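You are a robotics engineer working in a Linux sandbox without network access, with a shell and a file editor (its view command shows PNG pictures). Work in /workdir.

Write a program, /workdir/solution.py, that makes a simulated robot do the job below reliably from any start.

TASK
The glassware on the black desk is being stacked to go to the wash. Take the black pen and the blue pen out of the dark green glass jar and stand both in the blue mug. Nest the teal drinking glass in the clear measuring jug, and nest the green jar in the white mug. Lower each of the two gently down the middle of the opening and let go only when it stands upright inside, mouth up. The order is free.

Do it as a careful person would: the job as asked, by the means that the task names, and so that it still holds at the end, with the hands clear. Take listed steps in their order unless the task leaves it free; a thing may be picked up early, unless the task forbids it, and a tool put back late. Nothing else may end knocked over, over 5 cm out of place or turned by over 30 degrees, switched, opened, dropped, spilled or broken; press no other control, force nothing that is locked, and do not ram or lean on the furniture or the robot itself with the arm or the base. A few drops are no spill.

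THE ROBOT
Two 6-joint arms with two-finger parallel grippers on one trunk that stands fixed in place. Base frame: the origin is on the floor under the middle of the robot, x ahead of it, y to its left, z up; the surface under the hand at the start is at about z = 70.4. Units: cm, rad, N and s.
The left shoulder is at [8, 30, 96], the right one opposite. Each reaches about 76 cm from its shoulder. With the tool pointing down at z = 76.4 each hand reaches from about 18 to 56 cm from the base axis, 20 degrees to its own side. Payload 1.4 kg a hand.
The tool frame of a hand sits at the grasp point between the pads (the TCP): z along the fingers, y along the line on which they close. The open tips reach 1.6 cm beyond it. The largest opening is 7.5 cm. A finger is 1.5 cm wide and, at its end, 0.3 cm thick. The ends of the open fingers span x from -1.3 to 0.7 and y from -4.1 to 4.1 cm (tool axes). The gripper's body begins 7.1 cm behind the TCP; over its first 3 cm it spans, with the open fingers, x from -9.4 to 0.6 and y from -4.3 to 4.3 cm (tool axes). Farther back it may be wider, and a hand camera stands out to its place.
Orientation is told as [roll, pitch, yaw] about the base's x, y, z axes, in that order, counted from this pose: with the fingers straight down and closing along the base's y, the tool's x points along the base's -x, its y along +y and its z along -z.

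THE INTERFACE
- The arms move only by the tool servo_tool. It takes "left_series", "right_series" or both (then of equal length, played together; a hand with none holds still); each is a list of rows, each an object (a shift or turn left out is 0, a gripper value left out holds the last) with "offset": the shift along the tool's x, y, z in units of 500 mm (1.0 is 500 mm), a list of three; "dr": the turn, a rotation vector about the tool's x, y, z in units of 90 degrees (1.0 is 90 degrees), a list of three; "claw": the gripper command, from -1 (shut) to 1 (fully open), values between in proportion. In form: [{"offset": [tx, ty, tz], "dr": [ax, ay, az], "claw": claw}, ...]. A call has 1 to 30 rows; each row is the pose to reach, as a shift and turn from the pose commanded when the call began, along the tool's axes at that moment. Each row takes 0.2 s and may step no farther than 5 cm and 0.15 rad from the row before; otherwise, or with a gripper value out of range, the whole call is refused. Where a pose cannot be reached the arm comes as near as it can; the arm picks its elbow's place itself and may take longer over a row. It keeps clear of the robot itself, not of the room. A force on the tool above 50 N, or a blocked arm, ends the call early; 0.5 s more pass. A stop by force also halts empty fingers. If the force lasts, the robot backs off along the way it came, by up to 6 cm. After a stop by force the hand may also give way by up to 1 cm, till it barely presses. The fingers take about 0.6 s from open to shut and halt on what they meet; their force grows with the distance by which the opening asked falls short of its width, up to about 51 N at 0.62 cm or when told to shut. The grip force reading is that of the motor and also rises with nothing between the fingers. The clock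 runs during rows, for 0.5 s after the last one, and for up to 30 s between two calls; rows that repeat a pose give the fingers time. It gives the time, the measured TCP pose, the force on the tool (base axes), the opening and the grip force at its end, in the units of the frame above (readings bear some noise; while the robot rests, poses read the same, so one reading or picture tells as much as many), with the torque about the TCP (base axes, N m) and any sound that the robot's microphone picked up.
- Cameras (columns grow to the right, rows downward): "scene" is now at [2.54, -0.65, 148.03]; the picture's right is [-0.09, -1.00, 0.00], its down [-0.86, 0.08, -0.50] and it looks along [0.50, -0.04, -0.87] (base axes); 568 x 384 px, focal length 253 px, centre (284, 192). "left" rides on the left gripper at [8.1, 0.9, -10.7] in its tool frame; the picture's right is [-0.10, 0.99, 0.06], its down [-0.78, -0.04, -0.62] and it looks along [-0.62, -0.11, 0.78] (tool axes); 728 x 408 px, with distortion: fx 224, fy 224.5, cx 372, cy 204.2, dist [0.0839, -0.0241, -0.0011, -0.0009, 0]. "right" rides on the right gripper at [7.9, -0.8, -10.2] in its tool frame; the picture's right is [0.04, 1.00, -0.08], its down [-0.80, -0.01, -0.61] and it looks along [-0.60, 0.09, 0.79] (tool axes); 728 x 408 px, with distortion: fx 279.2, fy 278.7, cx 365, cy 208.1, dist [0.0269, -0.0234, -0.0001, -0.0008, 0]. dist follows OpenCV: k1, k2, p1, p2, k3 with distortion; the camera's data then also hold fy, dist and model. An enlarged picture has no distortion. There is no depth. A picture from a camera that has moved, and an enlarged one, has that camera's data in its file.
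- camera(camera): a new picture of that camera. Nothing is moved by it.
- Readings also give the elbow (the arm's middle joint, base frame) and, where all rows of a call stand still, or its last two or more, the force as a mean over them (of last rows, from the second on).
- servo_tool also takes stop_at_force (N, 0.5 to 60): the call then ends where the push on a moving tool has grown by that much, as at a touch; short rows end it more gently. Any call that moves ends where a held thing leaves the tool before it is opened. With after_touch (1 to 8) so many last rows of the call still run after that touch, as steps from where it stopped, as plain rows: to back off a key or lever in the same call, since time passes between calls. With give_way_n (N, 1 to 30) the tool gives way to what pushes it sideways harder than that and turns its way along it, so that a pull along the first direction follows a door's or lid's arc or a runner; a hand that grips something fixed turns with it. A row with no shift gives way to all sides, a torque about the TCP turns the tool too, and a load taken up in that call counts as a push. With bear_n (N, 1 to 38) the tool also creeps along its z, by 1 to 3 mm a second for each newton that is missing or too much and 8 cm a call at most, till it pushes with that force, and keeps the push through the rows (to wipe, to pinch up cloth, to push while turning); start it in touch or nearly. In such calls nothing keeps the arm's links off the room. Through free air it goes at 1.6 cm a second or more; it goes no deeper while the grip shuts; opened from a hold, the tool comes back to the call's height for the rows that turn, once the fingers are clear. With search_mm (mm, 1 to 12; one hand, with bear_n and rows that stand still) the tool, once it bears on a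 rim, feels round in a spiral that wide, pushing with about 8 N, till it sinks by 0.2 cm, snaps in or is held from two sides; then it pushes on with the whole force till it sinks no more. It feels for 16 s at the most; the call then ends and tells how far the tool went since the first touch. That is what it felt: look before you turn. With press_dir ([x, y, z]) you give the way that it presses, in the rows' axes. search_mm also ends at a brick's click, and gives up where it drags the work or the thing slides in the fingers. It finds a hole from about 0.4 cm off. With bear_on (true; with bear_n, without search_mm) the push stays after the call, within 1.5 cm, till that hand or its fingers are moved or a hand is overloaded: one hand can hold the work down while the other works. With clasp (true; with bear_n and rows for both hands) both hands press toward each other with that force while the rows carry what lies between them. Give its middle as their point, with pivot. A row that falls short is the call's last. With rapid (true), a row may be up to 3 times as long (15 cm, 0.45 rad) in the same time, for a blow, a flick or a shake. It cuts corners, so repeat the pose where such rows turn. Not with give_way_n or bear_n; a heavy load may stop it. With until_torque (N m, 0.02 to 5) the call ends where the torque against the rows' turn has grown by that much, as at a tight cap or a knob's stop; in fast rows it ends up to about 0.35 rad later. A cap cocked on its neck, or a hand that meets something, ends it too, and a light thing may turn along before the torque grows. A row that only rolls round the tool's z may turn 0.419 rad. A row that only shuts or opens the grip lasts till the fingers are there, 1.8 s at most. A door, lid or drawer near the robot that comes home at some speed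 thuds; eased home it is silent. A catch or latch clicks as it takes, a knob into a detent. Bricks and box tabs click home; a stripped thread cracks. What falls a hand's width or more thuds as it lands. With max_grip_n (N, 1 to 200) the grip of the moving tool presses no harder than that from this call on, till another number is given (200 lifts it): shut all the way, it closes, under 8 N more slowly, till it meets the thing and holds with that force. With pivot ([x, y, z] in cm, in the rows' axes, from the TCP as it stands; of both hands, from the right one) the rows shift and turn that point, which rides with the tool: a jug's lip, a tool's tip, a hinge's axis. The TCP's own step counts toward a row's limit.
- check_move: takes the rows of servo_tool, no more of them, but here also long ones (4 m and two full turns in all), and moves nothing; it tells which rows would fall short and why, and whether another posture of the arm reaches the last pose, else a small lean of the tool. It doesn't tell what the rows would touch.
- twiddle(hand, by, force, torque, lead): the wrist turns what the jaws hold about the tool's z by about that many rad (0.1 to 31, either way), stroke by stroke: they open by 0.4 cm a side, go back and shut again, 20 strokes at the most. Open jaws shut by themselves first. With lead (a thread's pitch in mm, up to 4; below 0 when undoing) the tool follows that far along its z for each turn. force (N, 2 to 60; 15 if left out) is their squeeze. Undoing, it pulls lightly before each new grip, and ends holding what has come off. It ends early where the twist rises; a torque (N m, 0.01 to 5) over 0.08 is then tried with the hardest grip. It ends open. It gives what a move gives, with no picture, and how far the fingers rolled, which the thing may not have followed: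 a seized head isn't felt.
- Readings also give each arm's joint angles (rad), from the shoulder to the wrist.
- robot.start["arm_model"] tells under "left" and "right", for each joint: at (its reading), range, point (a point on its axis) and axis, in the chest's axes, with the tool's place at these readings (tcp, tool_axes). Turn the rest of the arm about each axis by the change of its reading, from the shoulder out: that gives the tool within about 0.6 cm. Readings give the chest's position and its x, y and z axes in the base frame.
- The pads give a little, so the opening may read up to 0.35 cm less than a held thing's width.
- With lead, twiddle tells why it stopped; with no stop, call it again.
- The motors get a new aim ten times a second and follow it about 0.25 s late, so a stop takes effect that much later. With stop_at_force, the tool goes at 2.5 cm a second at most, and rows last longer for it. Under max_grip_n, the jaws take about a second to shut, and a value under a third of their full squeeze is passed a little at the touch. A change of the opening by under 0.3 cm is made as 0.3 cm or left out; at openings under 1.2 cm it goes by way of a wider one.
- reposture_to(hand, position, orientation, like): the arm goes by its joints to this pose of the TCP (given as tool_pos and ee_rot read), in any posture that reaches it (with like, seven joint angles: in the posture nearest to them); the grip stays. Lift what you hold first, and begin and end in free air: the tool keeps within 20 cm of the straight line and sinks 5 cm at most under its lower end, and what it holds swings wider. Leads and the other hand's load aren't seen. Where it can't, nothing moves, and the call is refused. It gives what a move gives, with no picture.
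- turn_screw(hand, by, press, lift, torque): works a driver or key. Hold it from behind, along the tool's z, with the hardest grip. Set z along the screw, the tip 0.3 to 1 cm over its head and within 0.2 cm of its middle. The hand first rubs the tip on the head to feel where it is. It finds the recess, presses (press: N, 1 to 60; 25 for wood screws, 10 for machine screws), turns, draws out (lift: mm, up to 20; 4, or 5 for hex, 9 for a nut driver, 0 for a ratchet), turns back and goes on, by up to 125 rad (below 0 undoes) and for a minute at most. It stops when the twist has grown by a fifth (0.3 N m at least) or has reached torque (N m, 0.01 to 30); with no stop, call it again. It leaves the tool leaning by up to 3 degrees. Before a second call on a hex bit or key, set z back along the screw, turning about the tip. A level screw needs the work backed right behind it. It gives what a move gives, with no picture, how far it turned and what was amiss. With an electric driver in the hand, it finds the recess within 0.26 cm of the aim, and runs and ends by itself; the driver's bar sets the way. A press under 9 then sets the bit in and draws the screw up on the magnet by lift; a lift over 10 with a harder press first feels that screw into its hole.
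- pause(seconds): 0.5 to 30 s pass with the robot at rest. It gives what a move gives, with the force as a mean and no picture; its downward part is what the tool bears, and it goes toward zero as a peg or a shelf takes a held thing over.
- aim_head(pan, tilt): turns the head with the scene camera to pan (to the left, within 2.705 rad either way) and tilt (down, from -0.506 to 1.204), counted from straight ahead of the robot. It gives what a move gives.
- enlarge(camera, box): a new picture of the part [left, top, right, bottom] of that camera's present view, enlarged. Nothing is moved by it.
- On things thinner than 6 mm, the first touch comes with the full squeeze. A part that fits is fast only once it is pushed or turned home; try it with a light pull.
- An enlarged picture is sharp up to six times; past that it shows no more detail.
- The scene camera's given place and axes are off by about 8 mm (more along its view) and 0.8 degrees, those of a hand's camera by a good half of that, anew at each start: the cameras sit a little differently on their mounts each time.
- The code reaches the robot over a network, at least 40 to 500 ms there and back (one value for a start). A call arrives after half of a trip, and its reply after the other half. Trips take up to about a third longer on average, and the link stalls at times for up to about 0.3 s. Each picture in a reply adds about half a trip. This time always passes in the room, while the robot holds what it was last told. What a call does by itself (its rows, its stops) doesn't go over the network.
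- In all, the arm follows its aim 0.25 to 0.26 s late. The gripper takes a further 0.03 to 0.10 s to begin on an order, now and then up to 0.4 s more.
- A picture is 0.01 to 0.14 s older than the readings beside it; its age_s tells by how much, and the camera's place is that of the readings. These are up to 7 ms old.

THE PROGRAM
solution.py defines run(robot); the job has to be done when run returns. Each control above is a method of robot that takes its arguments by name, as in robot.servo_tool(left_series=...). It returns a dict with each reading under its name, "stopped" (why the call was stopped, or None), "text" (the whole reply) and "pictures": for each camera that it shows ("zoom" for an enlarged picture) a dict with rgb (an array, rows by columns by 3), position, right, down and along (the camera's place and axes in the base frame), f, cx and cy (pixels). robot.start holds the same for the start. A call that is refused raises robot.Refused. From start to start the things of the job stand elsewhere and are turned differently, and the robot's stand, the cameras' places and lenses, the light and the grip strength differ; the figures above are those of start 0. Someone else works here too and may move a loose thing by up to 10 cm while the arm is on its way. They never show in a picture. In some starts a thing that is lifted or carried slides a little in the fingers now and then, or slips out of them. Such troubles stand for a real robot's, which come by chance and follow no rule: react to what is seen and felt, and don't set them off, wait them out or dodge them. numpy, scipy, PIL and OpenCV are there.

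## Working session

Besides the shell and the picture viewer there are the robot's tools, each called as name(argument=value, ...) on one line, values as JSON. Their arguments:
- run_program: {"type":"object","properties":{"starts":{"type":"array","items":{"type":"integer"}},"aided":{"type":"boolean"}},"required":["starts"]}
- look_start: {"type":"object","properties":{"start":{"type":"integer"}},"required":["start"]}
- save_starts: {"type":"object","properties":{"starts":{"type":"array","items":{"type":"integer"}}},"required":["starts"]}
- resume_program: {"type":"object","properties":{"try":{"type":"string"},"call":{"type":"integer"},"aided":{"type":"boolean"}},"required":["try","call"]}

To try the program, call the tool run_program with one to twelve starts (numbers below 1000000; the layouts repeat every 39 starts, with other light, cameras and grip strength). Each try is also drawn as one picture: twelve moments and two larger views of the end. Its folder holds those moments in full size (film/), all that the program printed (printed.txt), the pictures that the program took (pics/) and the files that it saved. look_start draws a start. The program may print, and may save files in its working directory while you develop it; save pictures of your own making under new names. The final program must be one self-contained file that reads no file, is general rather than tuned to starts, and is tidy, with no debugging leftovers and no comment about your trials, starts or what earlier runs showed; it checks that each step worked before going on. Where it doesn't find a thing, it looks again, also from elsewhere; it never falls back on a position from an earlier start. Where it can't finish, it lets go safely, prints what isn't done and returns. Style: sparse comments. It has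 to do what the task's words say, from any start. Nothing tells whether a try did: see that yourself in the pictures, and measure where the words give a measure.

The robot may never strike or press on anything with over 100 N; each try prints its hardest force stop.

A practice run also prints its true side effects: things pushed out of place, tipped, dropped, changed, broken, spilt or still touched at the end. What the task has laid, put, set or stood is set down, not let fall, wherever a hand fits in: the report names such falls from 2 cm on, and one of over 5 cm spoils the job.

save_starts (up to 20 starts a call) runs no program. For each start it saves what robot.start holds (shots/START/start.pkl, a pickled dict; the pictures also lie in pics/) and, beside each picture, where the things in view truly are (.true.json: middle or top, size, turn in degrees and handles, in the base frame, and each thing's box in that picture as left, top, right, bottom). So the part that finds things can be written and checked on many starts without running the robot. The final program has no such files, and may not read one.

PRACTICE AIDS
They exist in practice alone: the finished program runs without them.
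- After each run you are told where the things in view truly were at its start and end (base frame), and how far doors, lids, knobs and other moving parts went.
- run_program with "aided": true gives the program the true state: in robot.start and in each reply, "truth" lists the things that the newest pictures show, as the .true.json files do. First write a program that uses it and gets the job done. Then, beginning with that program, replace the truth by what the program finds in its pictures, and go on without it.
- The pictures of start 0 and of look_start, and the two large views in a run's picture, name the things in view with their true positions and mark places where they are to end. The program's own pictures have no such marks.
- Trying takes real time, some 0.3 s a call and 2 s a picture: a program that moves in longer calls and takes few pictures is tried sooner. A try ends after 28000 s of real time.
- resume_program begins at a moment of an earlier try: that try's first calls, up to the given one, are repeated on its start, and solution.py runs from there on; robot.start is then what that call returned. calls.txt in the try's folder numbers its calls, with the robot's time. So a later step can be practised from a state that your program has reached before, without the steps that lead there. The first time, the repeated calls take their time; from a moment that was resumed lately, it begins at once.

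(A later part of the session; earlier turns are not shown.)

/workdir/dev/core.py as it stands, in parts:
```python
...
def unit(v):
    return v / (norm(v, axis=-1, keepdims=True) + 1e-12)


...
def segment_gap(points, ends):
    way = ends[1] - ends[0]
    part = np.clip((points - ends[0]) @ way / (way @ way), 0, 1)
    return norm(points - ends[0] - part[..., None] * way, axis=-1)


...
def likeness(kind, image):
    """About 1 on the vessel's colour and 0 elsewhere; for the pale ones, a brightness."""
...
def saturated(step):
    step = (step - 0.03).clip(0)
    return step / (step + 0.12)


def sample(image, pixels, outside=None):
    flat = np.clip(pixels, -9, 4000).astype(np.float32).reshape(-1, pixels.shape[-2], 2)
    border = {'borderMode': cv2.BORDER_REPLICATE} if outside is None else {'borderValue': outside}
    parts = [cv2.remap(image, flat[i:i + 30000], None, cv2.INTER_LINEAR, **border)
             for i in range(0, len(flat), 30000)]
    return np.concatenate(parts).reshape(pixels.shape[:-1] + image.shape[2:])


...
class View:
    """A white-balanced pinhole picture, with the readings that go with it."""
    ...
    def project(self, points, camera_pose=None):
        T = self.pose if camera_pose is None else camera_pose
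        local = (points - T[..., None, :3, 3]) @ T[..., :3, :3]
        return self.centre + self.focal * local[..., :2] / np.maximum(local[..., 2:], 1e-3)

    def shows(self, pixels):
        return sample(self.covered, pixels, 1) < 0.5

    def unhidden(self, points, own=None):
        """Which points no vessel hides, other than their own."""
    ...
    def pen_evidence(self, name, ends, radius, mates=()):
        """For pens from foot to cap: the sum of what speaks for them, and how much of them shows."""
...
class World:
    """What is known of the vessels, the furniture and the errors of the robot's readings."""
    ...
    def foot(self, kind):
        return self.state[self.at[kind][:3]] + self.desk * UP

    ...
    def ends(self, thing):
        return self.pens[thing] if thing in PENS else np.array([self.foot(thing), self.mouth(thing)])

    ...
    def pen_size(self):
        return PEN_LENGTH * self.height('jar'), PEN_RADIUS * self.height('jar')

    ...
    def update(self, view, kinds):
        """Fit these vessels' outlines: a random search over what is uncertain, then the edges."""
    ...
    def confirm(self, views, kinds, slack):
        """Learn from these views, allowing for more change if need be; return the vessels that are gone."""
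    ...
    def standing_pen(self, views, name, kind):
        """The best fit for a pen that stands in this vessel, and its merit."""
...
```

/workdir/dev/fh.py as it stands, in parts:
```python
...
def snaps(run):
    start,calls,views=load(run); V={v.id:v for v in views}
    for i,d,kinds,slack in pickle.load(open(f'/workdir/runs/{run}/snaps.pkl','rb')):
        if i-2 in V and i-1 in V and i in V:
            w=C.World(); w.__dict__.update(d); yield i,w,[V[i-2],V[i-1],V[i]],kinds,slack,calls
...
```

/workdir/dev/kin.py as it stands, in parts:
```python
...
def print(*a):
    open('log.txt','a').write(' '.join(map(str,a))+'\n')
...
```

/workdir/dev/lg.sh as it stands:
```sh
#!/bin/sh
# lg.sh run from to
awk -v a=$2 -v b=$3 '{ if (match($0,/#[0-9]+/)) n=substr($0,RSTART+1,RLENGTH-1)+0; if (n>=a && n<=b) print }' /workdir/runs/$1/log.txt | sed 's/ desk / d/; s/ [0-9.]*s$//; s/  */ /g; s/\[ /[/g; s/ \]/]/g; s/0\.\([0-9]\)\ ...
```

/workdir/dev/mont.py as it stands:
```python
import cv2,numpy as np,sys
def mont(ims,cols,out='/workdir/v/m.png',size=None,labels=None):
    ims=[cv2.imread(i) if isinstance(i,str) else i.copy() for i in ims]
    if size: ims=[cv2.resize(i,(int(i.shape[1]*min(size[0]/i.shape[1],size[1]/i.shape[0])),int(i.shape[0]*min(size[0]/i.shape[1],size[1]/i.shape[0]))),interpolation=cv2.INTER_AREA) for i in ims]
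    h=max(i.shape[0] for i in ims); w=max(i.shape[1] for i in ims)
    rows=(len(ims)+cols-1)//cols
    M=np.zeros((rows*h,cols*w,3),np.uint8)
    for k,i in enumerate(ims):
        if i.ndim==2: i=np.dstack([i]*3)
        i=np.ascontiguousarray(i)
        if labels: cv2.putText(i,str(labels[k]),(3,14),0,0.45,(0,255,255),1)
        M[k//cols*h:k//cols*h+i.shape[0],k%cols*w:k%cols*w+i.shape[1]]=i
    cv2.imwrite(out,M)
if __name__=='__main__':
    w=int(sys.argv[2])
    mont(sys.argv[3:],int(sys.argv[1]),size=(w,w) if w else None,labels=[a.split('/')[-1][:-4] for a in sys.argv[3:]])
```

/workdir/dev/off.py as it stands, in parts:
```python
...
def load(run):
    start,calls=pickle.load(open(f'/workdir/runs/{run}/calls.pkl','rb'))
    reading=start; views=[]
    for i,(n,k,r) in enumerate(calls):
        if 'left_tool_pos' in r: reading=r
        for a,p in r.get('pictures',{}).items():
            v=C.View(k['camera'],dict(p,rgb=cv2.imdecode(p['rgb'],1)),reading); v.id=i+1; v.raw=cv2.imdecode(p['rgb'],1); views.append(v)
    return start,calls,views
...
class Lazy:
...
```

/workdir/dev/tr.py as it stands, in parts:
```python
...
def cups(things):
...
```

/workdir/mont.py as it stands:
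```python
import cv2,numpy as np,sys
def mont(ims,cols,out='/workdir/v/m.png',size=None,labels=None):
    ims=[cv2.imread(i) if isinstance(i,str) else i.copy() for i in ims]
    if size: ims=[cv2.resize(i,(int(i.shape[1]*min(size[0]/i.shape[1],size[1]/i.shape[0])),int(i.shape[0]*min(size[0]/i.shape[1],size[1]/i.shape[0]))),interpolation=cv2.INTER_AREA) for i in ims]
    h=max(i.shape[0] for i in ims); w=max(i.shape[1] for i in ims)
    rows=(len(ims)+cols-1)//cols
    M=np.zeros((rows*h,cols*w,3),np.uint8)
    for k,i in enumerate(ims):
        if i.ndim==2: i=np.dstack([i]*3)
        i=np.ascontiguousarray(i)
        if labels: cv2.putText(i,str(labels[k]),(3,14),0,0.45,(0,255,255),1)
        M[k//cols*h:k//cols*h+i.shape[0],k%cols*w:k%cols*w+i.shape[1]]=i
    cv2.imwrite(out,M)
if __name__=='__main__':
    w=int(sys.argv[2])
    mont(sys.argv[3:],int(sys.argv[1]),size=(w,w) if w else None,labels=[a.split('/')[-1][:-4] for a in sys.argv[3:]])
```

```bash
cd /workdir/dev; export OMP_NUM_THREADS=1 OPENBLAS_NUM_THREADS=1; cat tr.py | head -20; cat tl.py; df -h /workdir | tail -1; ls ../runs/*/snaps.pkl | wc -l; grep -n "PEN_LENGTH" ../src/a_geometry.py; sh lg.sh 029_start37 100 330 170 | grep -e ' pen #' -e '>>' -e '!!' -e seek | head -40
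```

```text
import numpy as np, json, cv2
def truth(start):
    th={}
    for c in ['scene','left','right']:
        try: d=json.load(open(f'/workdir/shots/{start}/pics/000_{c}.true.json'))
        except: continue
        for t in d['things']: th[(t['name'],tuple(t['centre']))]=t
    return cups(th.values())
def cups(things):
    out=[]
    for t in things:
        k={'drinking glass':'glass','measuring jug':'jug','mug':'mug','pen jar':'jar'}.get(t['name'])
        if not k: continue
        c=np.array(t['centre']); h=t['size'][2]; y=np.radians(t['yaw']); u=np.array([np.cos(y),np.sin(y),0])
        if k=='mug': c=c-u*0.186*h
        if k=='jug': c=c-u*0.102*h
        c[2]=(t['foot_top_z'][0]+t['foot_top_z'][1]-h+c[2]-h/2)/3
        out.append((k,c,h,y))
    return out
def proj(c,P):
"""timeline of true places: tl.py run [names]"""
import sys,pickle,numpy as np
start,calls=pickle.load(open(f'/workdir/runs/{sys.argv[1]}/calls.pkl','rb')); names=sys.argv[2:] or ['mug','measuring jug']; seen=[]
for i,c in enumerate(calls):
    if not c[2].get('pictures'): continue
    for t in c[2].get('truth',[]):
        if t['name'] in names:
            p=np.r_[t['centre'],t.get('yaw',0)/15]
            if not any(n==t['name'] and np.linalg.norm(p-q)<.5 for n,q in seen): seen.append((t['name'],p)); print(i+1,t['name'],t['centre'],t.get('yaw'),t.get('tilt'))
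/dev/vda        252G   13G   69G  16% /
48
40:PEN_LENGTH, PEN_RADIUS = 1.25, 0.04  # in jar heights
 pen #117 blue pen 0.27 [74.6 13.6 78.27 74.76 13.59 93.43] lean 1 [(5.3, 16), (-5.0, 13), (10.3, 13), (-0.5, 15), (10.9, 15)]
 pen #117 black pen 0.68 [72.11 13.71 78.27 72.13 13.55 93.43] lean 1 [(10.7, 14), (9.5, 13), (7.3, 12), (9.4, 13), (9.5, 13)]
 pen #128 black pen 0.62 [72.1 13.86 78.34 72.11 13.7 93.5] lean 1 [(9.4, 12)]
 pen #151 black pen 0.49 [44.09 13.97 89.69 46.71 12.96 104.59] lean 11 [(4.2, 9), (9.6, 13), (5.9, 10)]
 pen #166 black pen 0.30 [46.53 14.56 78.35 38.5 11.96 90.92] lean 34 [(20.6, 25), (-2.3, 13), (-1.7, 14)]
 pen #169 black pen 0.19 [46.08 15.63 78.37 40.5 12.15 92.02] lean 26 [(15.9, 25), (-1.9, 15), (-0.2, 17), (-0.6, 17), (7.3, 16)]
 pen #178 black pen 0.53 [62.38 12.94 77.84 47.45 15.52 77.84] lean 90 [(4.4, 15), (0.7, 15), (0.0, 0)]
 pen #178 black pen 0.45 [62.36 15.64 77.87 48.16 10.37 77.87] lean 90 [(0.6, 25), (-1.4, 10), (-0.2, 3), (0.4, 12), (-0.6, 13)]
 pen #187 black pen 0.22 [45.95 15.72 78.4 38.92 12.5 91.43] lean 31 [(15.0, 25), (-2.1, 14), (-1.1, 15), (1.8, 15), (7.0, 14)]
 . #193 seek black pen [(0.35, None), (0.25, 'desk'), (0.22, 'blue')] [46.08 15.63 78.37 40.5 12.15 92.02]
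 pen #196 blue pen 0.52 [74.24 13.64 78.3 74.14 13.78 93.46] lean 1 [(11.4, 16), (-4.8, 13), (10.1, 13), (10.8, 14), (10.8, 14)]
 pen #207 blue pen 0.64 [74.22 13.8 78.32 74.13 13.94 93.47] lean 1 [(10.3, 13)]
 pen #227 blue pen 0.47 [44.55 13.67 89.54 47.11 12.77 104.45] lean 10 [(3.7, 12), (10.4, 14), (6.1, 11)]
 pen #243 black pen 0.57 [63.31 11.03 77.88 52.27 21.4 77.88] lean 90 [(0.1, 25), (0.4, 25), (2.1, 11)]
 pen #243 black pen 0.56 [62.87 15.88 77.89 48.72 10.48 77.89] lean 90 [(-0.8, 25), (-0.7, 11), (-0.2, 3), (0.5, 12), (-0.4, 7)]
 pen #243 black pen 0.54 [63.36 16.53 77.9 49.39 10.66 77.9] lean 90 [(-0.8, 25), (-0.5, 12), (-0.2, 5), (0.1, 13), (-0.6, 8), (-1.3, 12), (-1.4, 23)]
 pen #256 blue pen 0.04 [42.74 15.34 78.43 48.12 9.99 91.54] lean 30 [(0.5, 21), (1.3, 14), (0.7, 18), (3.5, 18), (-1.9, 17)]
 pen #256 black pen 0.19 [46.52 13.82 78.43 39.46 10.51 91.42] lean 31 [(14.2, 19), (-1.7, 13), (1.0, 17), (2.0, 17), (0.3, 14)]
 . #262 seek black pen [(0.35, None), (0.34, 'desk'), (0.19, 'blue')] [46.08 15.63 78.37 40.5 12.15 92.02]
 pen #264 blue pen 0.07 [44.02 16.26 78.43 48.04 10.11 91.67] lean 29 [(0.5, 23), (3.2, 14), (0.7, 18)]
 pen #267 blue pen 0.09 [42.65 15.33 78.43 48.13 10.02 91.52] lean 30 [(1.1, 21), (1.1, 14), (-0.9, 18), (4.1, 18), (3.1, 17)]
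 pen #276 blue pen 0.50 [61.87 10.86 77.91 46.72 11.22 77.91] lean 90 [(1.3, 14), (-0.7, 6), (0.0, 0)]
 pen #276 blue pen 0.46 [66.64 11.72 77.92 52.18 16.24 77.92] lean 90 [(1.3, 14), (3.5, 25), (0.2, 10), (6.8, 25), (-1.8, 9)]
 pen #276 blue pen 0.48 [61.84 11.07 77.91 46.69 10.99 77.91] lean 90 [(0.8, 15), (-0.9, 6), (0.0, 0), (-2.1, 8), (-0.9, 14), (1.3, 10), (0.8, 13)]
 pen #276 blue pen 0.47 [60.87 12.07 77.92 45.79 10.55 77.92] lean 90 [(-2.1, 15), (-0.9, 6), (0.0, 0), (-2.1, 8), (-0.2, 14), (0.7, 8), (1.0, 11), (-2.1, 8), (0.2, 14)]
 pen #293 blue pen 0.05 [42.56 15.46 78.45 48.1 9.98 91.44] lean 31 [(0.6, 21), (2.1, 14), (-1.6, 18), (3.4, 18), (0.6, 17)]
 . #299 seek blue pen [(0.35, None), (0.27, 'desk'), (0.05, 'blue')] [42.65 15.33 78.43 48.13 10.02 91.52]
>> #299 not in the blue mug: black pen, blue pen
```

```bash
cd /workdir/dev; python3 mont.py 1 1900 ../runs/029_start37/v/p117_blue.jpg ../runs/029_start37/v/p169_blac.jpg ../runs/029_start37/v/p256_blue.jpg; python3 - <<'E'
import pickle
start,calls=pickle.load(open('/workdir/runs/029_start37/calls.pkl','rb'))
for i in (117,169,256):
  for t in calls[i-1][2]['truth']:
    if 'pen' in t['name'] or 'mug' in t['name']: print(i,t)
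E
```

```text
117 {'name': 'pen', 'centre': [72.6, 12.8, 85.4], 'size': [1.0, 1.0, 15.1], 'yaw': 125.0, 'tilt': 0, 'foot_top_z': [77.9, 93.0]}
117 {'name': 'mug', 'centre': [46.1, 14.9, 81.8], 'size': [11.7, 7.9, 9.6], 'yaw': 36.0, 'tilt': 0, 'foot_top_z': [77.0, 86.6], 'handles': [[50.5, 18.1, 82.6]]}
117 {'name': 'pen', 'centre': [75.3, 12.9, 85.4], 'size': [1.0, 1.0, 15.1], 'yaw': 140.0, 'tilt': 0, 'foot_top_z': [77.9, 93.0]}
117 {'name': 'pen jar', 'centre': [73.6, 12.0, 83.0], 'size': [6.9, 6.7, 12.1], 'yaw': 166.0, 'tilt': 0, 'foot_top_z': [77.0, 89.1]}
117 {'name': 'mug', 'centre': [30.4, 13.4, 81.8], 'size': [11.7, 7.9, 9.6], 'yaw': 21.0, 'tilt': 0, 'foot_top_z': [77.0, 86.6], 'handles': [[35.5, 15.3, 82.6]]}
169 {'name': 'pen', 'centre': [46.0, 13.5, 84.2], 'size': [1.0, 1.0, 15.1], 'yaw': 92.0, 'tilt': 35, 'foot_top_z': [77.6, 90.8]}
169 {'name': 'mug', 'centre': [46.1, 14.9, 81.8], 'size': [11.7, 7.9, 9.6], 'yaw': 36.0, 'tilt': 0, 'foot_top_z': [77.0, 86.6], 'handles': [[50.5, 18.1, 82.6]]}
169 {'name': 'pen', 'centre': [75.3, 12.9, 85.4], 'size': [1.0, 1.0, 15.1], 'yaw': 140.0, 'tilt': 0, 'foot_top_z': [77.9, 93.0]}
169 {'name': 'pen jar', 'centre': [73.6, 12.0, 83.0], 'size': [6.9, 6.7, 12.1], 'yaw': 166.0, 'tilt': 0, 'foot_top_z': [77.0, 89.1]}
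169 {'name': 'mug', 'centre': [30.4, 13.4, 81.8], 'size': [11.7, 7.9, 9.6], 'yaw': 21.0, 'tilt': 0, 'foot_top_z': [77.0, 86.6], 'handles': [[35.5, 15.3, 82.6]]}
256 {'name': 'pen', 'centre': [46.4, 14.1, 84.3], 'size': [1.0, 1.0, 15.1], 'yaw': 114.0, 'tilt': 34, 'foot_top_z': [77.6, 90.9]}
256 {'name': 'mug', 'centre': [46.3, 14.8, 81.8], 'size': [11.7, 7.9, 9.6], 'yaw': 36.0, 'tilt': 0, 'foot_top_z': [77.0, 86.6], 'handles': [[50.6, 18.1, 82.6]]}
256 {'name': 'pen', 'centre': [45.9, 12.3, 84.5], 'size': [1.0, 1.0, 15.1], 'yaw': 73.0, 'tilt': 29, 'foot_top_z': [77.6, 91.4]}
256 {'name': 'pen jar', 'centre': [73.6, 12.0, 83.0], 'size': [6.9, 6.7, 12.1], 'yaw': 166.0, 'tilt': 0, 'foot_top_z': [77.0, 89.1]}
256 {'name': 'mug', 'centre': [30.4, 13.4, 81.8], 'size': [11.7, 7.9, 9.6], 'yaw': 21.0, 'tilt': 0, 'foot_top_z': [77.0, 86.6], 'handles': [[35.5, 15.3, 82.6]]}
```

View /workdir/v/m.png

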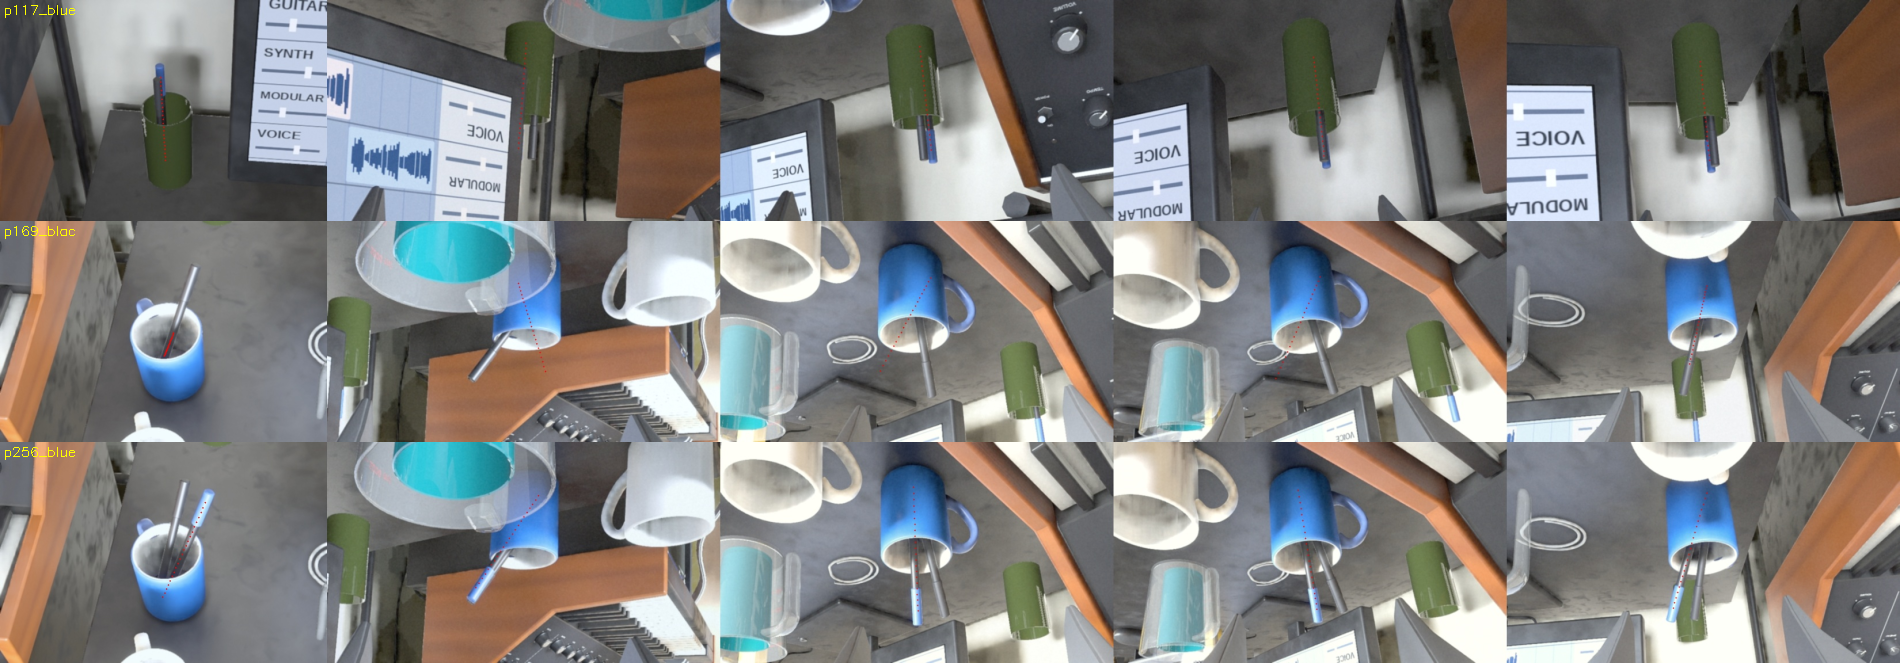

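```bash
cd /workdir/dev; export OMP_NUM_THREADS=1 OPENBLAS_NUM_THREADS=1; mkdir -p pd; cat > pd_build.py <<'E'
import sys,re,os,glob,pickle,copy,numpy as np,core as C
from off import Lazy
from tr import cups
C.log=lambda *a:None
runs=sorted(os.path.basename(os.path.dirname(p)) for p in glob.glob('/workdir/runs/*/snaps.pkl'))
for run in runs[int(sys.argv[1])::2]:
    if glob.glob(f'pd/{run}_*'): continue
    try:
        sn=pickle.load(open(f'/workdir/runs/{run}/snaps.pkl','rb')); start,calls=pickle.load(open(f'/workdir/runs/{run}/calls.pkl','rb'))
    except Exception as e: print(run,e); continue
    if 'truth' not in start: print(run,'unaided'); continue
    L=Lazy(calls); ids={}
    lines=open(f'/workdir/runs/{run}/log.txt').read().split('\n')
    for k,l in enumerate(lines):
        m=re.match(r'\s*pen #(\d+) (\w+ pen) .* lean (\d+) \[(.*)\]',l)
        if m and int(m[3])<80 and m[4].count('(') in (3,5) and 'held pen' not in lines[k+1]: ids[int(m[1])]=m[4].count('(')
    seen=[]; n=0
    for i,nv in ids.items():
        k=next((k for k,s in enumerate(sn) if s[0]==i+2),None)
        if k is None or len(sn[k][2])!=1: continue
        kind=sn[k][2][0]
        things={(t['name'],tuple(t['centre'])):t for j in (i,i+1,i+2) for t in calls[j-1][2].get('truth',[])}.values()
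        key=(kind,nv,sorted(tuple(np.round(np.array(t['centre'])/2)) for t in things if t['name']=='pen'))
        if key in seen: continue
        seen.append(key)
        w=C.World(); views=[]
        try:
            for s,vs in [(sn[k],[i,i+1,i+2])]+[(sn[k+j],[sn[k+j][0]]) for j in range(1,nv-2)]:
                w.__dict__.update(copy.deepcopy(s[1])); vs=[L[j] for j in vs]; w.confirm(vs,s[2],s[3]); views+=vs
        except Exception as e: print(run,i,repr(e)); continue
        cs=[c for c in cups(things) if c[0]==('jar' if kind=='jar' else 'mug' if kind in('blue','white') else kind)]
        if not cs: continue
        c=min(cs,key=lambda c:C.norm(c[1]-w.foot(kind)))[1]
        pens=[(np.array(t['centre'])-c+w.foot(kind),t['tilt'],t['size'][2]) for t in things if t['name']=='pen' and C.norm((t['centre']-c)[:2])<4.5 and t['tilt']<60 and t['foot_top_z'][0]<c[2]+3]
        for v in views: v.maps={}; v.image=v.image.astype(np.float16); v.covered=v.covered>.5; v.reading={k:x for k,x in v.reading.items() if 'grip' in k}
        pickle.dump((w.__dict__,kind,[v.__dict__ for v in views],pens),open(f'pd/{run}_{i:03d}.pkl','wb')); n+=1
    print(run,n,flush=True)
E
(timeout 570 python3 pd_build.py 0 > pd0.txt 2>&1 &  timeout 570 python3 pd_build.py 1 > pd1.txt 2>&1; wait); cat pd0.txt pd1.txt | tr '\n' ';'; du -sh pd
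```

```text
015_start16 1;015_start25 5;016_start1 3;016_start16 5;016_start21 5;016_start36 3;017_start11 5;018_start1 5;018_start21 5;018_start8 6;020_start12 5;020_start14 5;020_start5 5;022_start22 0;024_start22 7;025_start26 6;026_start31 1;027_start22 5;027_start31 3;028_start27 5;028_start70 6;029_start29 5;029_start34 5;029_start38 5;015_start2 5;015_start6 5;016_start11 0;016_start19 5;016_start30 0;016_start8 5;017_start30 5;018_start17 5;018_start36 7;018_start9 5;020_start13 5;020_start4 5;020_start7 5;022_start23 3;024_start24 12;025_start28 10;026_start34 8;027_start26 5;027_start35 5;028_start29 5;028_start74 6;029_start32 7;029_start37 6;029_start70 6;1.7G	pd
```

```bash
cd /workdir/dev; export OMP_NUM_THREADS=1 OPENBLAS_NUM_THREADS=1; cat > pd_ev.py <<'E'
"""pd_ev.py variant part: fit pens on the saved events"""
import sys,os,glob,pickle,time,numpy as np,core as C
C.log=lambda *a:None
def load(f):
    d,kind,vs,pens=pickle.load(open(f,'rb')); w=C.World(); w.__dict__.update(d); views=[]
    for x in vs:
        v=C.View.__new__(C.View); v.__dict__.update(x); v.image=v.image.astype(np.float32); v.covered=v.covered.astype(np.float32); views.append(v)
    return w,kind,views,pens
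if __name__=='__main__':
    var=sys.argv[1]; part=int(sys.argv[2]); pat=sys.argv[3] if len(sys.argv)>3 else '*'
    if os.path.exists(f'pv_{var}.py'): exec(open(f'pv_{var}.py').read(),C.__dict__)
    out={}
    for f in sorted(glob.glob(f'pd/{pat}.pkl'))[part::2]:
        w,kind,views,pens=load(f); homes=dict(w.homes); res={}
        there=[n for n in C.PENS if homes[n]==kind]
        w.pens={}; t=time.time()
        for n in there+[n for n in C.PENS if n not in there]:
            w.homes[n]=kind; e,m=w.standing_pen(views,n,kind); w.pens[n]=e
            err=min([C.norm(e.mean(0)-p[0]) for p in pens],default=9)
            res[n]=(e,m,err,n in there)
        out[f]=(kind,len(views),pens,res,time.time()-t)
    pickle.dump(out,open(f'pr_{var}_{part}.pkl','wb'))
E
cat > pd_rep.py <<'E'
import sys,pickle,numpy as np
for var in sys.argv[1:]:
    o={}
    for p in (0,1): o.update(pickle.load(open(f'pr_{var}_{p}.pkl','rb')))
    G={}
    for f,(kind,nv,pens,res,t) in sorted(o.items()):
        nt=sum(r[3] for r in res.values())
        for n,(e,m,err,there) in res.items():
            lab='?' if 0<len(pens)!=nt else 'in' if there and pens else 'out'
            G.setdefault((n,lab,nv),[]).append((round(float(m),2),round(float(err),1),f[3:-4].replace('start','')+kind[0]))
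    print('==',var,'time',np.mean([x[4] for x in o.values()]).round(2))
    for k,g in sorted(G.items()):
        g.sort(); ms=[x[0] for x in g]
        print(k,len(g),np.percentile(ms,[0,5,25,50,75,95,100]).round(2),g[:4] if k[1]=='in' else g[-4:] if k[1]=='out' else g)
        if k[1]=='in': print('     err',np.percentile([x[1] for x in g],[50,90,100]),[x for x in g if x[1]>0.8])
E
(timeout 570 python3 pd_ev.py base 0 & timeout 570 python3 pd_ev.py base 1; wait); python3 pd_rep.py base
```

```text
== base time 0.94
('black pen', '?', 3) 2 [0.29 0.3  0.35 0.41 0.47 0.52 0.53] [(0.29, 1.7, '029_37_264b'), (0.53, 0.3, '027_31_161b')]
('black pen', '?', 5) 9 [0.03 0.09 0.21 0.25 0.3  0.38 0.39] [(0.03, 1.4, '026_34_247j'), (0.19, 3.1, '024_22_455b'), (0.21, 0.4, '026_34_276j'), (0.23, 1.2, '029_32_317b'), (0.25, 2.8, '025_28_470b'), (0.28, 0.5, '024_22_283b'), (0.3, 1.0, '026_34_205j'), (0.36, 0.4, '024_24_285b'), (0.39, 0.8, '024_24_225j')]
('black pen', 'in', 3) 88 [0.3  0.41 0.47 0.53 0.59 0.66 0.69] [(0.3, 2.9, '029_37_166b'), (0.36, 3.9, '024_22_463b'), (0.4, 0.3, '029_29_216b'), (0.41, 0.4, '015_25_145j')]
     err [0.3  1.63 3.9 ] [(0.3, 2.9, '029_37_166b'), (0.36, 3.9, '024_22_463b'), (0.41, 2.3, '018_8_201b'), (0.41, 3.2, '024_24_667b'), (0.44, 3.2, '024_24_613b'), (0.44, 3.5, '016_8_218b'), (0.5, 1.6, '018_1_173b'), (0.51, 2.1, '018_8_148b'), (0.55, 2.1, '018_8_176b'), (0.59, 1.7, '020_12_188b')]
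('black pen', 'in', 5) 64 [0.19 0.31 0.48 0.54 0.62 0.69 0.73] [(0.19, 2.1, '029_37_169b'), (0.19, 2.1, '029_37_256b'), (0.3, 0.4, '029_70_223j'), (0.31, 1.2, '027_22_121j')]
     err [0.3 0.6 2.1] [(0.19, 2.1, '029_37_169b'), (0.19, 2.1, '029_37_256b'), (0.31, 1.2, '027_22_121j'), (0.51, 0.9, '018_36_305j')]
('black pen', 'out', 3) 40 [0.24 0.26 0.3  0.34 0.37 0.5  0.56] [(0.49, 2.8, '028_74_342b'), (0.5, 3.2, '020_13_182b'), (0.51, 2.8, '028_74_372b'), (0.56, 1.6, '027_22_202b')]
('black pen', 'out', 5) 33 [-0.04  0.04  0.07  0.11  0.16  0.42  0.48] [(0.4, 1.0, '016_21_177j'), (0.41, 1.1, '028_29_167j'), (0.43, 1.0, '029_29_165j'), (0.48, 1.1, '018_21_151j')]
('blue pen', '?', 3) 2 [0.07 0.09 0.18 0.3  0.41 0.5  0.52] [(0.07, 1.2, '029_37_264b'), (0.52, 0.5, '027_31_161b')]
('blue pen', '?', 5) 9 [-0.19 -0.16  0.    0.06  0.67  0.72  0.72] [(-0.19, 0.2, '024_24_225j'), (-0.12, 3.9, '024_22_455b'), (-0.0, 0.3, '029_32_317b'), (0.04, 0.3, '024_24_285b'), (0.06, 0.3, '024_22_283b'), (0.6, 0.2, '025_28_470b'), (0.67, 0.2, '026_34_247j'), (0.71, 0.4, '026_34_205j'), (0.72, 0.6, '026_34_276j')]
('blue pen', 'in', 3) 76 [0.42 0.53 0.61 0.65 0.67 0.71 0.76] [(0.42, 0.2, '018_9_197b'), (0.42, 0.3, '028_70_386b'), (0.46, 0.4, '020_12_208b'), (0.53, 0.2, '029_34_214b')]
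     err [0.3 0.7 1.3] [(0.56, 1.1, '020_5_199b'), (0.63, 1.0, '016_19_211b'), (0.67, 1.2, '029_38_245b'), (0.73, 1.3, '017_30_205b'), (0.76, 1.1, '017_30_187b')]
('blue pen', 'in', 5) 68 [0.04 0.33 0.65 0.68 0.72 0.75 0.79] [(0.04, 0.4, '029_37_256b'), (0.15, 1.5, '029_32_326w'), (0.18, 0.2, '029_32_295j'), (0.27, 0.1, '029_37_117j')]
     err [0.4 0.6 1.5] [(0.15, 1.5, '029_32_326w')]
('blue pen', 'out', 3) 52 [-0.09 -0.05 -0.01  0.08  0.2   0.29  0.34] [(0.29, 1.1, '024_24_613b'), (0.29, 3.2, '024_24_667b'), (0.32, 0.8, '016_16_168b'), (0.34, 0.9, '016_16_199b')]
('blue pen', 'out', 5) 29 [-0.36 -0.34 -0.22 -0.13 -0.01  0.03  0.11] [(-0.01, 9.0, '025_26_264j'), (-0.01, 9.0, '026_34_318j'), (0.05, 0.7, '028_27_166j'), (0.11, 0.6, '020_13_159j')]
```

```bash
cd /workdir/dev; export OMP_NUM_THREADS=1; cat > pd_strip.py <<'E'
import sys,pickle,numpy as np,cv2,core as C
from pd_ev import load
o={}
for p in (0,1): o.update(pickle.load(open(f'pr_{sys.argv[1]}_{p}.pkl','rb')))
cols=[]
for key in sys.argv[2:]:
    r,s,i,n=key.split('_'); f=f'pd/{r}_start{s}_{i}.pkl'; name={'u':'blue pen','k':'black pen'}[n]
    w,kind,views,pens=load(f); e=o[f][3][name][0]; R=w.pen_size()[1]
    for v in views:
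        ax=e[1]-e[0]; a=C.unit(np.cross(ax,e[1]-v.eye))
        P=e[0]+np.linspace(1.2,0.35,400)[:,None,None]*ax+np.linspace(-2.5,2.5,56)[:,None]*R*a
        im=np.clip(255*(C.sample(v.image,v.project(P))[...,::-1]/255)**.7,0,255).astype(np.uint8).copy()
        t,c=v.pen_evidence(name,e[None],R); cv2.putText(im,f'{t[0]/max(c[0],1):.2f}',(2,395),0,.45,(0,255,255)); cols.append(im)
    cols.append(np.full((400,8,3),255,np.uint8))
im=np.hstack(cols); W=1728; im=np.pad(im,((0,4),(0,-im.shape[1]%W),(0,0))); cv2.imwrite('/workdir/v/m.png',np.vstack(np.hsplit(im,im.shape[1]//W)))
E
python3 pd_strip.py base 029_37_256_u 029_32_295_u 029_37_117_u 029_32_167_u 029_37_117_k 029_70_223_k 027_22_121_k 018_21_151_k 029_29_165_k 026_34_276_k 024_22_283_k 029_32_317_k
```

```text
(no output)
```

View /workdir/v/m.png

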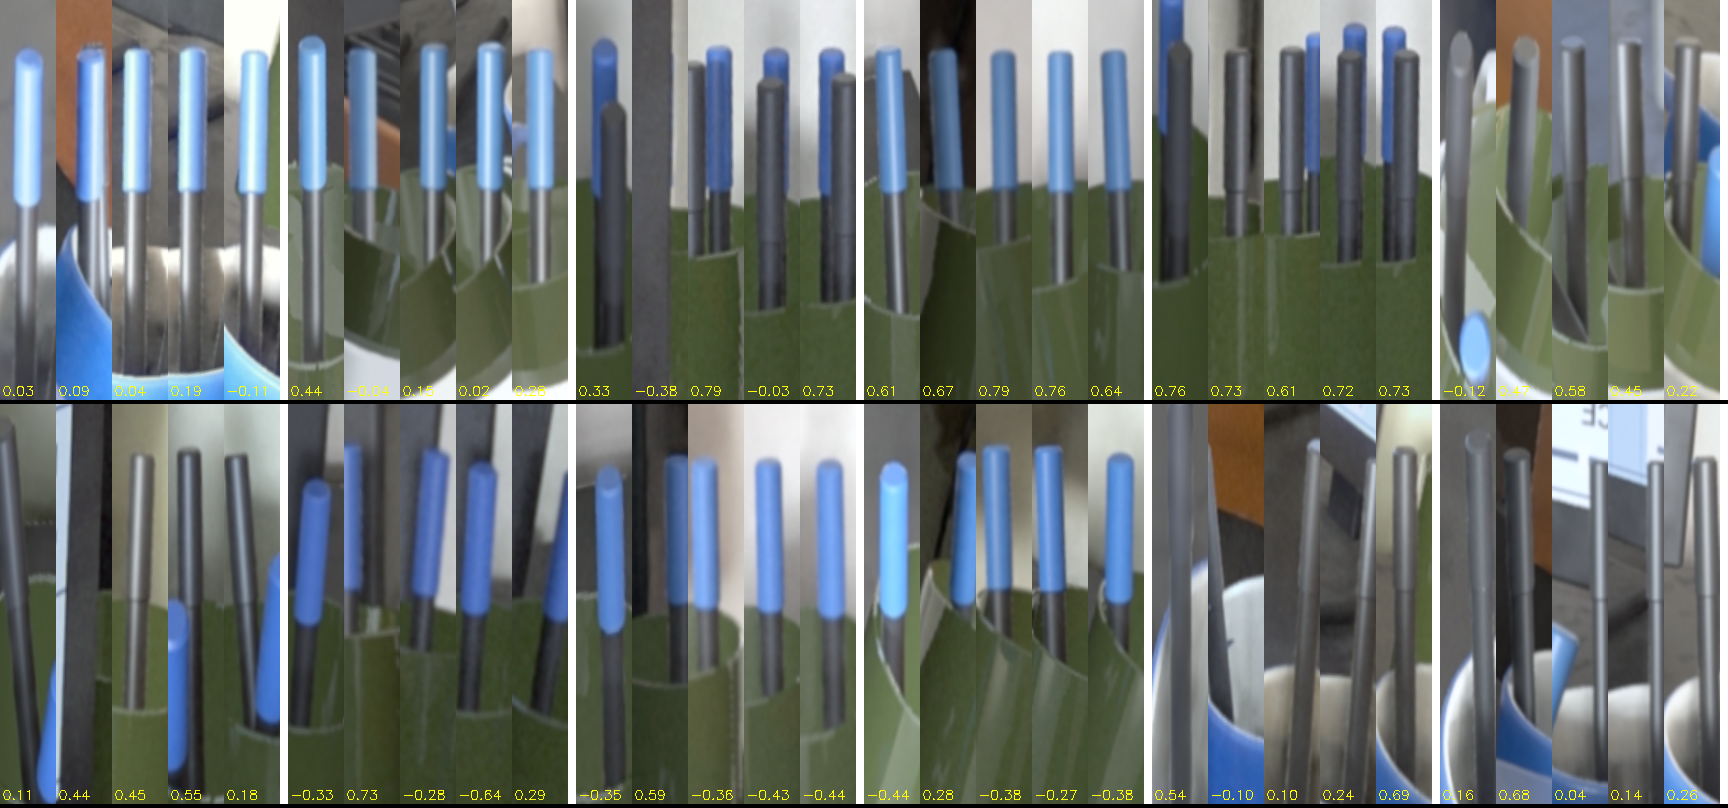

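```bash
cd /workdir/dev; export OMP_NUM_THREADS=1 OPENBLAS_NUM_THREADS=1; cat > pv_a.py <<'E'
def pen_evidence(self, name, ends, radius, mates=()):
        axes = ends[:, 1:] - ends[:, :1]
        points = ends[:, :1] + np.r_[np.linspace(0.06, 0.76, 14), np.linspace(0.82, 1.07, 7)][:, None] * axes
        sight = unit(ends[:, 1:] - self.eye)
        aside = unit(np.cross(axes, sight))
        tips = ends[:, :1] + 1.09 * axes + np.cross(sight, aside) * (
            radius * abs((sight * unit(axes)).sum(-1, keepdims=True)) + np.c_[[-0.15, -0.45, 0.15, 0.45]])
        pixels, tips = self.project(points), self.project(tips)
        aside = self.project(points + radius * aside) - pixels
        shown = free = self.shows(pixels) & self.unhidden(points)
        for foot, top in mates:
            shown = free & ((segment_gap(pixels, self.project(np.array([foot, 1.09 * top - 0.09 * foot])))
                       > 1.3 * norm(aside, axis=-1)) | (norm(ends[:, 1:] - self.eye, axis=-1) < norm(top - self.eye)))
        colours = np.array([sample(self.image, pixels + k * aside) for k in (-1.6, -0.7, 0, 0.7, 1.6)])
        shades = np.log(colours + 20)
        sides = saturated(norm(shades[::4, None] - shades[[[1, 2], [3, 2]]], axis=-1).max(1) - 0.03)
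        body = colours[1:4]
        r, g, b = np.moveaxis(body, -1, 0)
        blue = (np.minimum(b - r, 3 * (b - g)) / (b + 15) / 0.15 - 0.8).clip(0, 1)
        like = (1 - blue.mean(0)) * (1 - likeness('jar', body.mean(0))) * np.clip(3.5 - g.min(0) / 50, 0, 1)
        if name == 'blue pen':
            like[:, 14:] = blue.max(0)[:, 14:]
        value = like * (0.9 * sides.min(0) + 0.1 * sides.max(0)) - 0.7 * (1 - like)
        end = saturated(norm(np.subtract(*np.split(np.log(sample(self.image, tips) + 20), 2, 1)), axis=-1))
        end_shown = 4 * shown[:, -1] * self.shows(tips).all(1)
        return ((value * shown).sum(1) + end_shown * (1.5 * end.mean(1) - 0.5) * value[:, -3:].mean(1).clip(0.2),
                (0.4 * shown + 0.6 * free).sum(1) + end_shown)
View.pen_evidence=pen_evidence
E
cat > pe.sh <<'E'
export OMP_NUM_THREADS=1 OPENBLAS_NUM_THREADS=1
for v in "$@"; do (python3 pd_ev.py $v 0 & python3 pd_ev.py $v 1; wait); python3 pd_rep.py $v | grep -v "'?'"; done
E
sh pe.sh a
```

```text
== a time 0.79
('black pen', 'in', 3) 88 [0.42 0.51 0.6  0.67 0.71 0.75 0.78] [(0.42, 0.3, '015_2_188j'), (0.43, 3.9, '024_22_463b'), (0.5, 0.5, '016_1_167b'), (0.5, 0.6, '028_29_215b')]
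     err [0.4 1.7 3.9] [(0.43, 3.9, '024_22_463b'), (0.54, 3.4, '024_24_667b'), (0.55, 2.6, '024_24_613b'), (0.58, 1.7, '020_12_158b'), (0.59, 2.7, '018_8_201b'), (0.61, 1.4, '020_7_208b'), (0.63, 1.2, '020_13_201b'), (0.63, 1.4, '016_21_223b'), (0.63, 1.8, '020_12_208b'), (0.68, 0.9, '015_6_205b'), (0.69, 0.9, '016_21_172b'), (0.69, 2.1, '018_8_148b'), (0.7, 0.9, '015_6_229b'), (0.72, 1.7, '020_12_188b'), (0.73, 2.1, '018_8_176b'), (0.74, 1.7, '016_19_194b')]
('black pen', 'in', 5) 64 [0.27 0.46 0.56 0.66 0.7  0.75 0.78] [(0.27, 0.4, '028_70_115j'), (0.29, 0.5, '029_70_114j'), (0.44, 1.2, '027_22_121j'), (0.46, 0.3, '024_22_226j')]
     err [0.3  0.67 1.4 ] [(0.44, 1.2, '027_22_121j'), (0.46, 0.9, '024_22_171j'), (0.48, 0.9, '016_36_135j'), (0.48, 1.2, '018_36_106j'), (0.62, 1.4, '018_36_305j')]
('black pen', 'out', 3) 40 [0.36 0.4  0.44 0.46 0.5  0.56 0.66] [(0.55, 2.7, '028_74_342b'), (0.56, 2.1, '027_22_169b'), (0.62, 1.3, '027_22_202b'), (0.66, 2.0, '020_13_182b')]
('black pen', 'out', 5) 33 [0.09 0.18 0.2  0.25 0.28 0.36 0.41] [(0.32, 0.6, '016_21_177j'), (0.33, 1.0, '018_21_151j'), (0.41, 2.4, '029_32_295j'), (0.41, 3.5, '029_32_326w')]
('blue pen', 'in', 3) 76 [0.58 0.66 0.71 0.76 0.78 0.79 0.81] [(0.58, 0.2, '015_16_115j'), (0.61, 0.4, '016_21_223b'), (0.65, 0.4, '018_9_197b'), (0.66, 0.7, '029_70_297b')]
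     err [0.4 0.8 1.4] [(0.7, 1.0, '029_34_214b'), (0.7, 1.4, '016_8_236b'), (0.71, 1.2, '017_11_193b'), (0.72, 1.2, '016_19_211b'), (0.74, 1.4, '029_70_317b'), (0.76, 1.3, '017_30_163b'), (0.79, 0.9, '017_30_205b')]
('blue pen', 'in', 5) 68 [0.53 0.64 0.75 0.77 0.78 0.81 0.83] [(0.53, 0.3, '029_37_117j'), (0.57, 0.2, '029_37_196j'), (0.58, 0.1, '029_29_114j'), (0.59, 0.1, '028_29_116j')]
     err [0.2 0.4 1.1] [(0.76, 1.1, '029_32_326w')]
('blue pen', 'out', 3) 52 [0.07 0.11 0.16 0.22 0.32 0.46 0.59] [(0.45, 3.1, '027_35_199b'), (0.47, 9.0, '022_23_114b'), (0.58, 3.0, '018_8_176b'), (0.59, 4.0, '016_8_218b')]
('blue pen', 'out', 5) 29 [-0.36 -0.16 -0.06 -0.01  0.01  0.08  0.17] [(0.04, 1.0, '020_7_166j'), (0.04, 2.1, '029_37_169b'), (0.11, 0.5, '029_70_272j'), (0.17, 9.0, '024_22_213b')]
```

```bash
cd /workdir/dev; export OMP_NUM_THREADS=1; sed -i 's/^o={}$/o={}\nimport os\nif os.path.exists(f"pv_{sys.argv[1]}.py"): exec(open(f"pv_{sys.argv[1]}.py").read(),C.__dict__)/' pd_strip.py; python3 pd_strip.py a 028_70_115_k 029_70_114_k 018_36_106_k 018_36_305_k 029_32_295_k 016_36_135_k 024_22_171_k 020_13_182_k 027_22_202_k 016_8_218_u 018_8_176_u 022_23_114_u 028_74_342_k 018_8_148_k 020_12_188_k
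```

```text
(no output)
```

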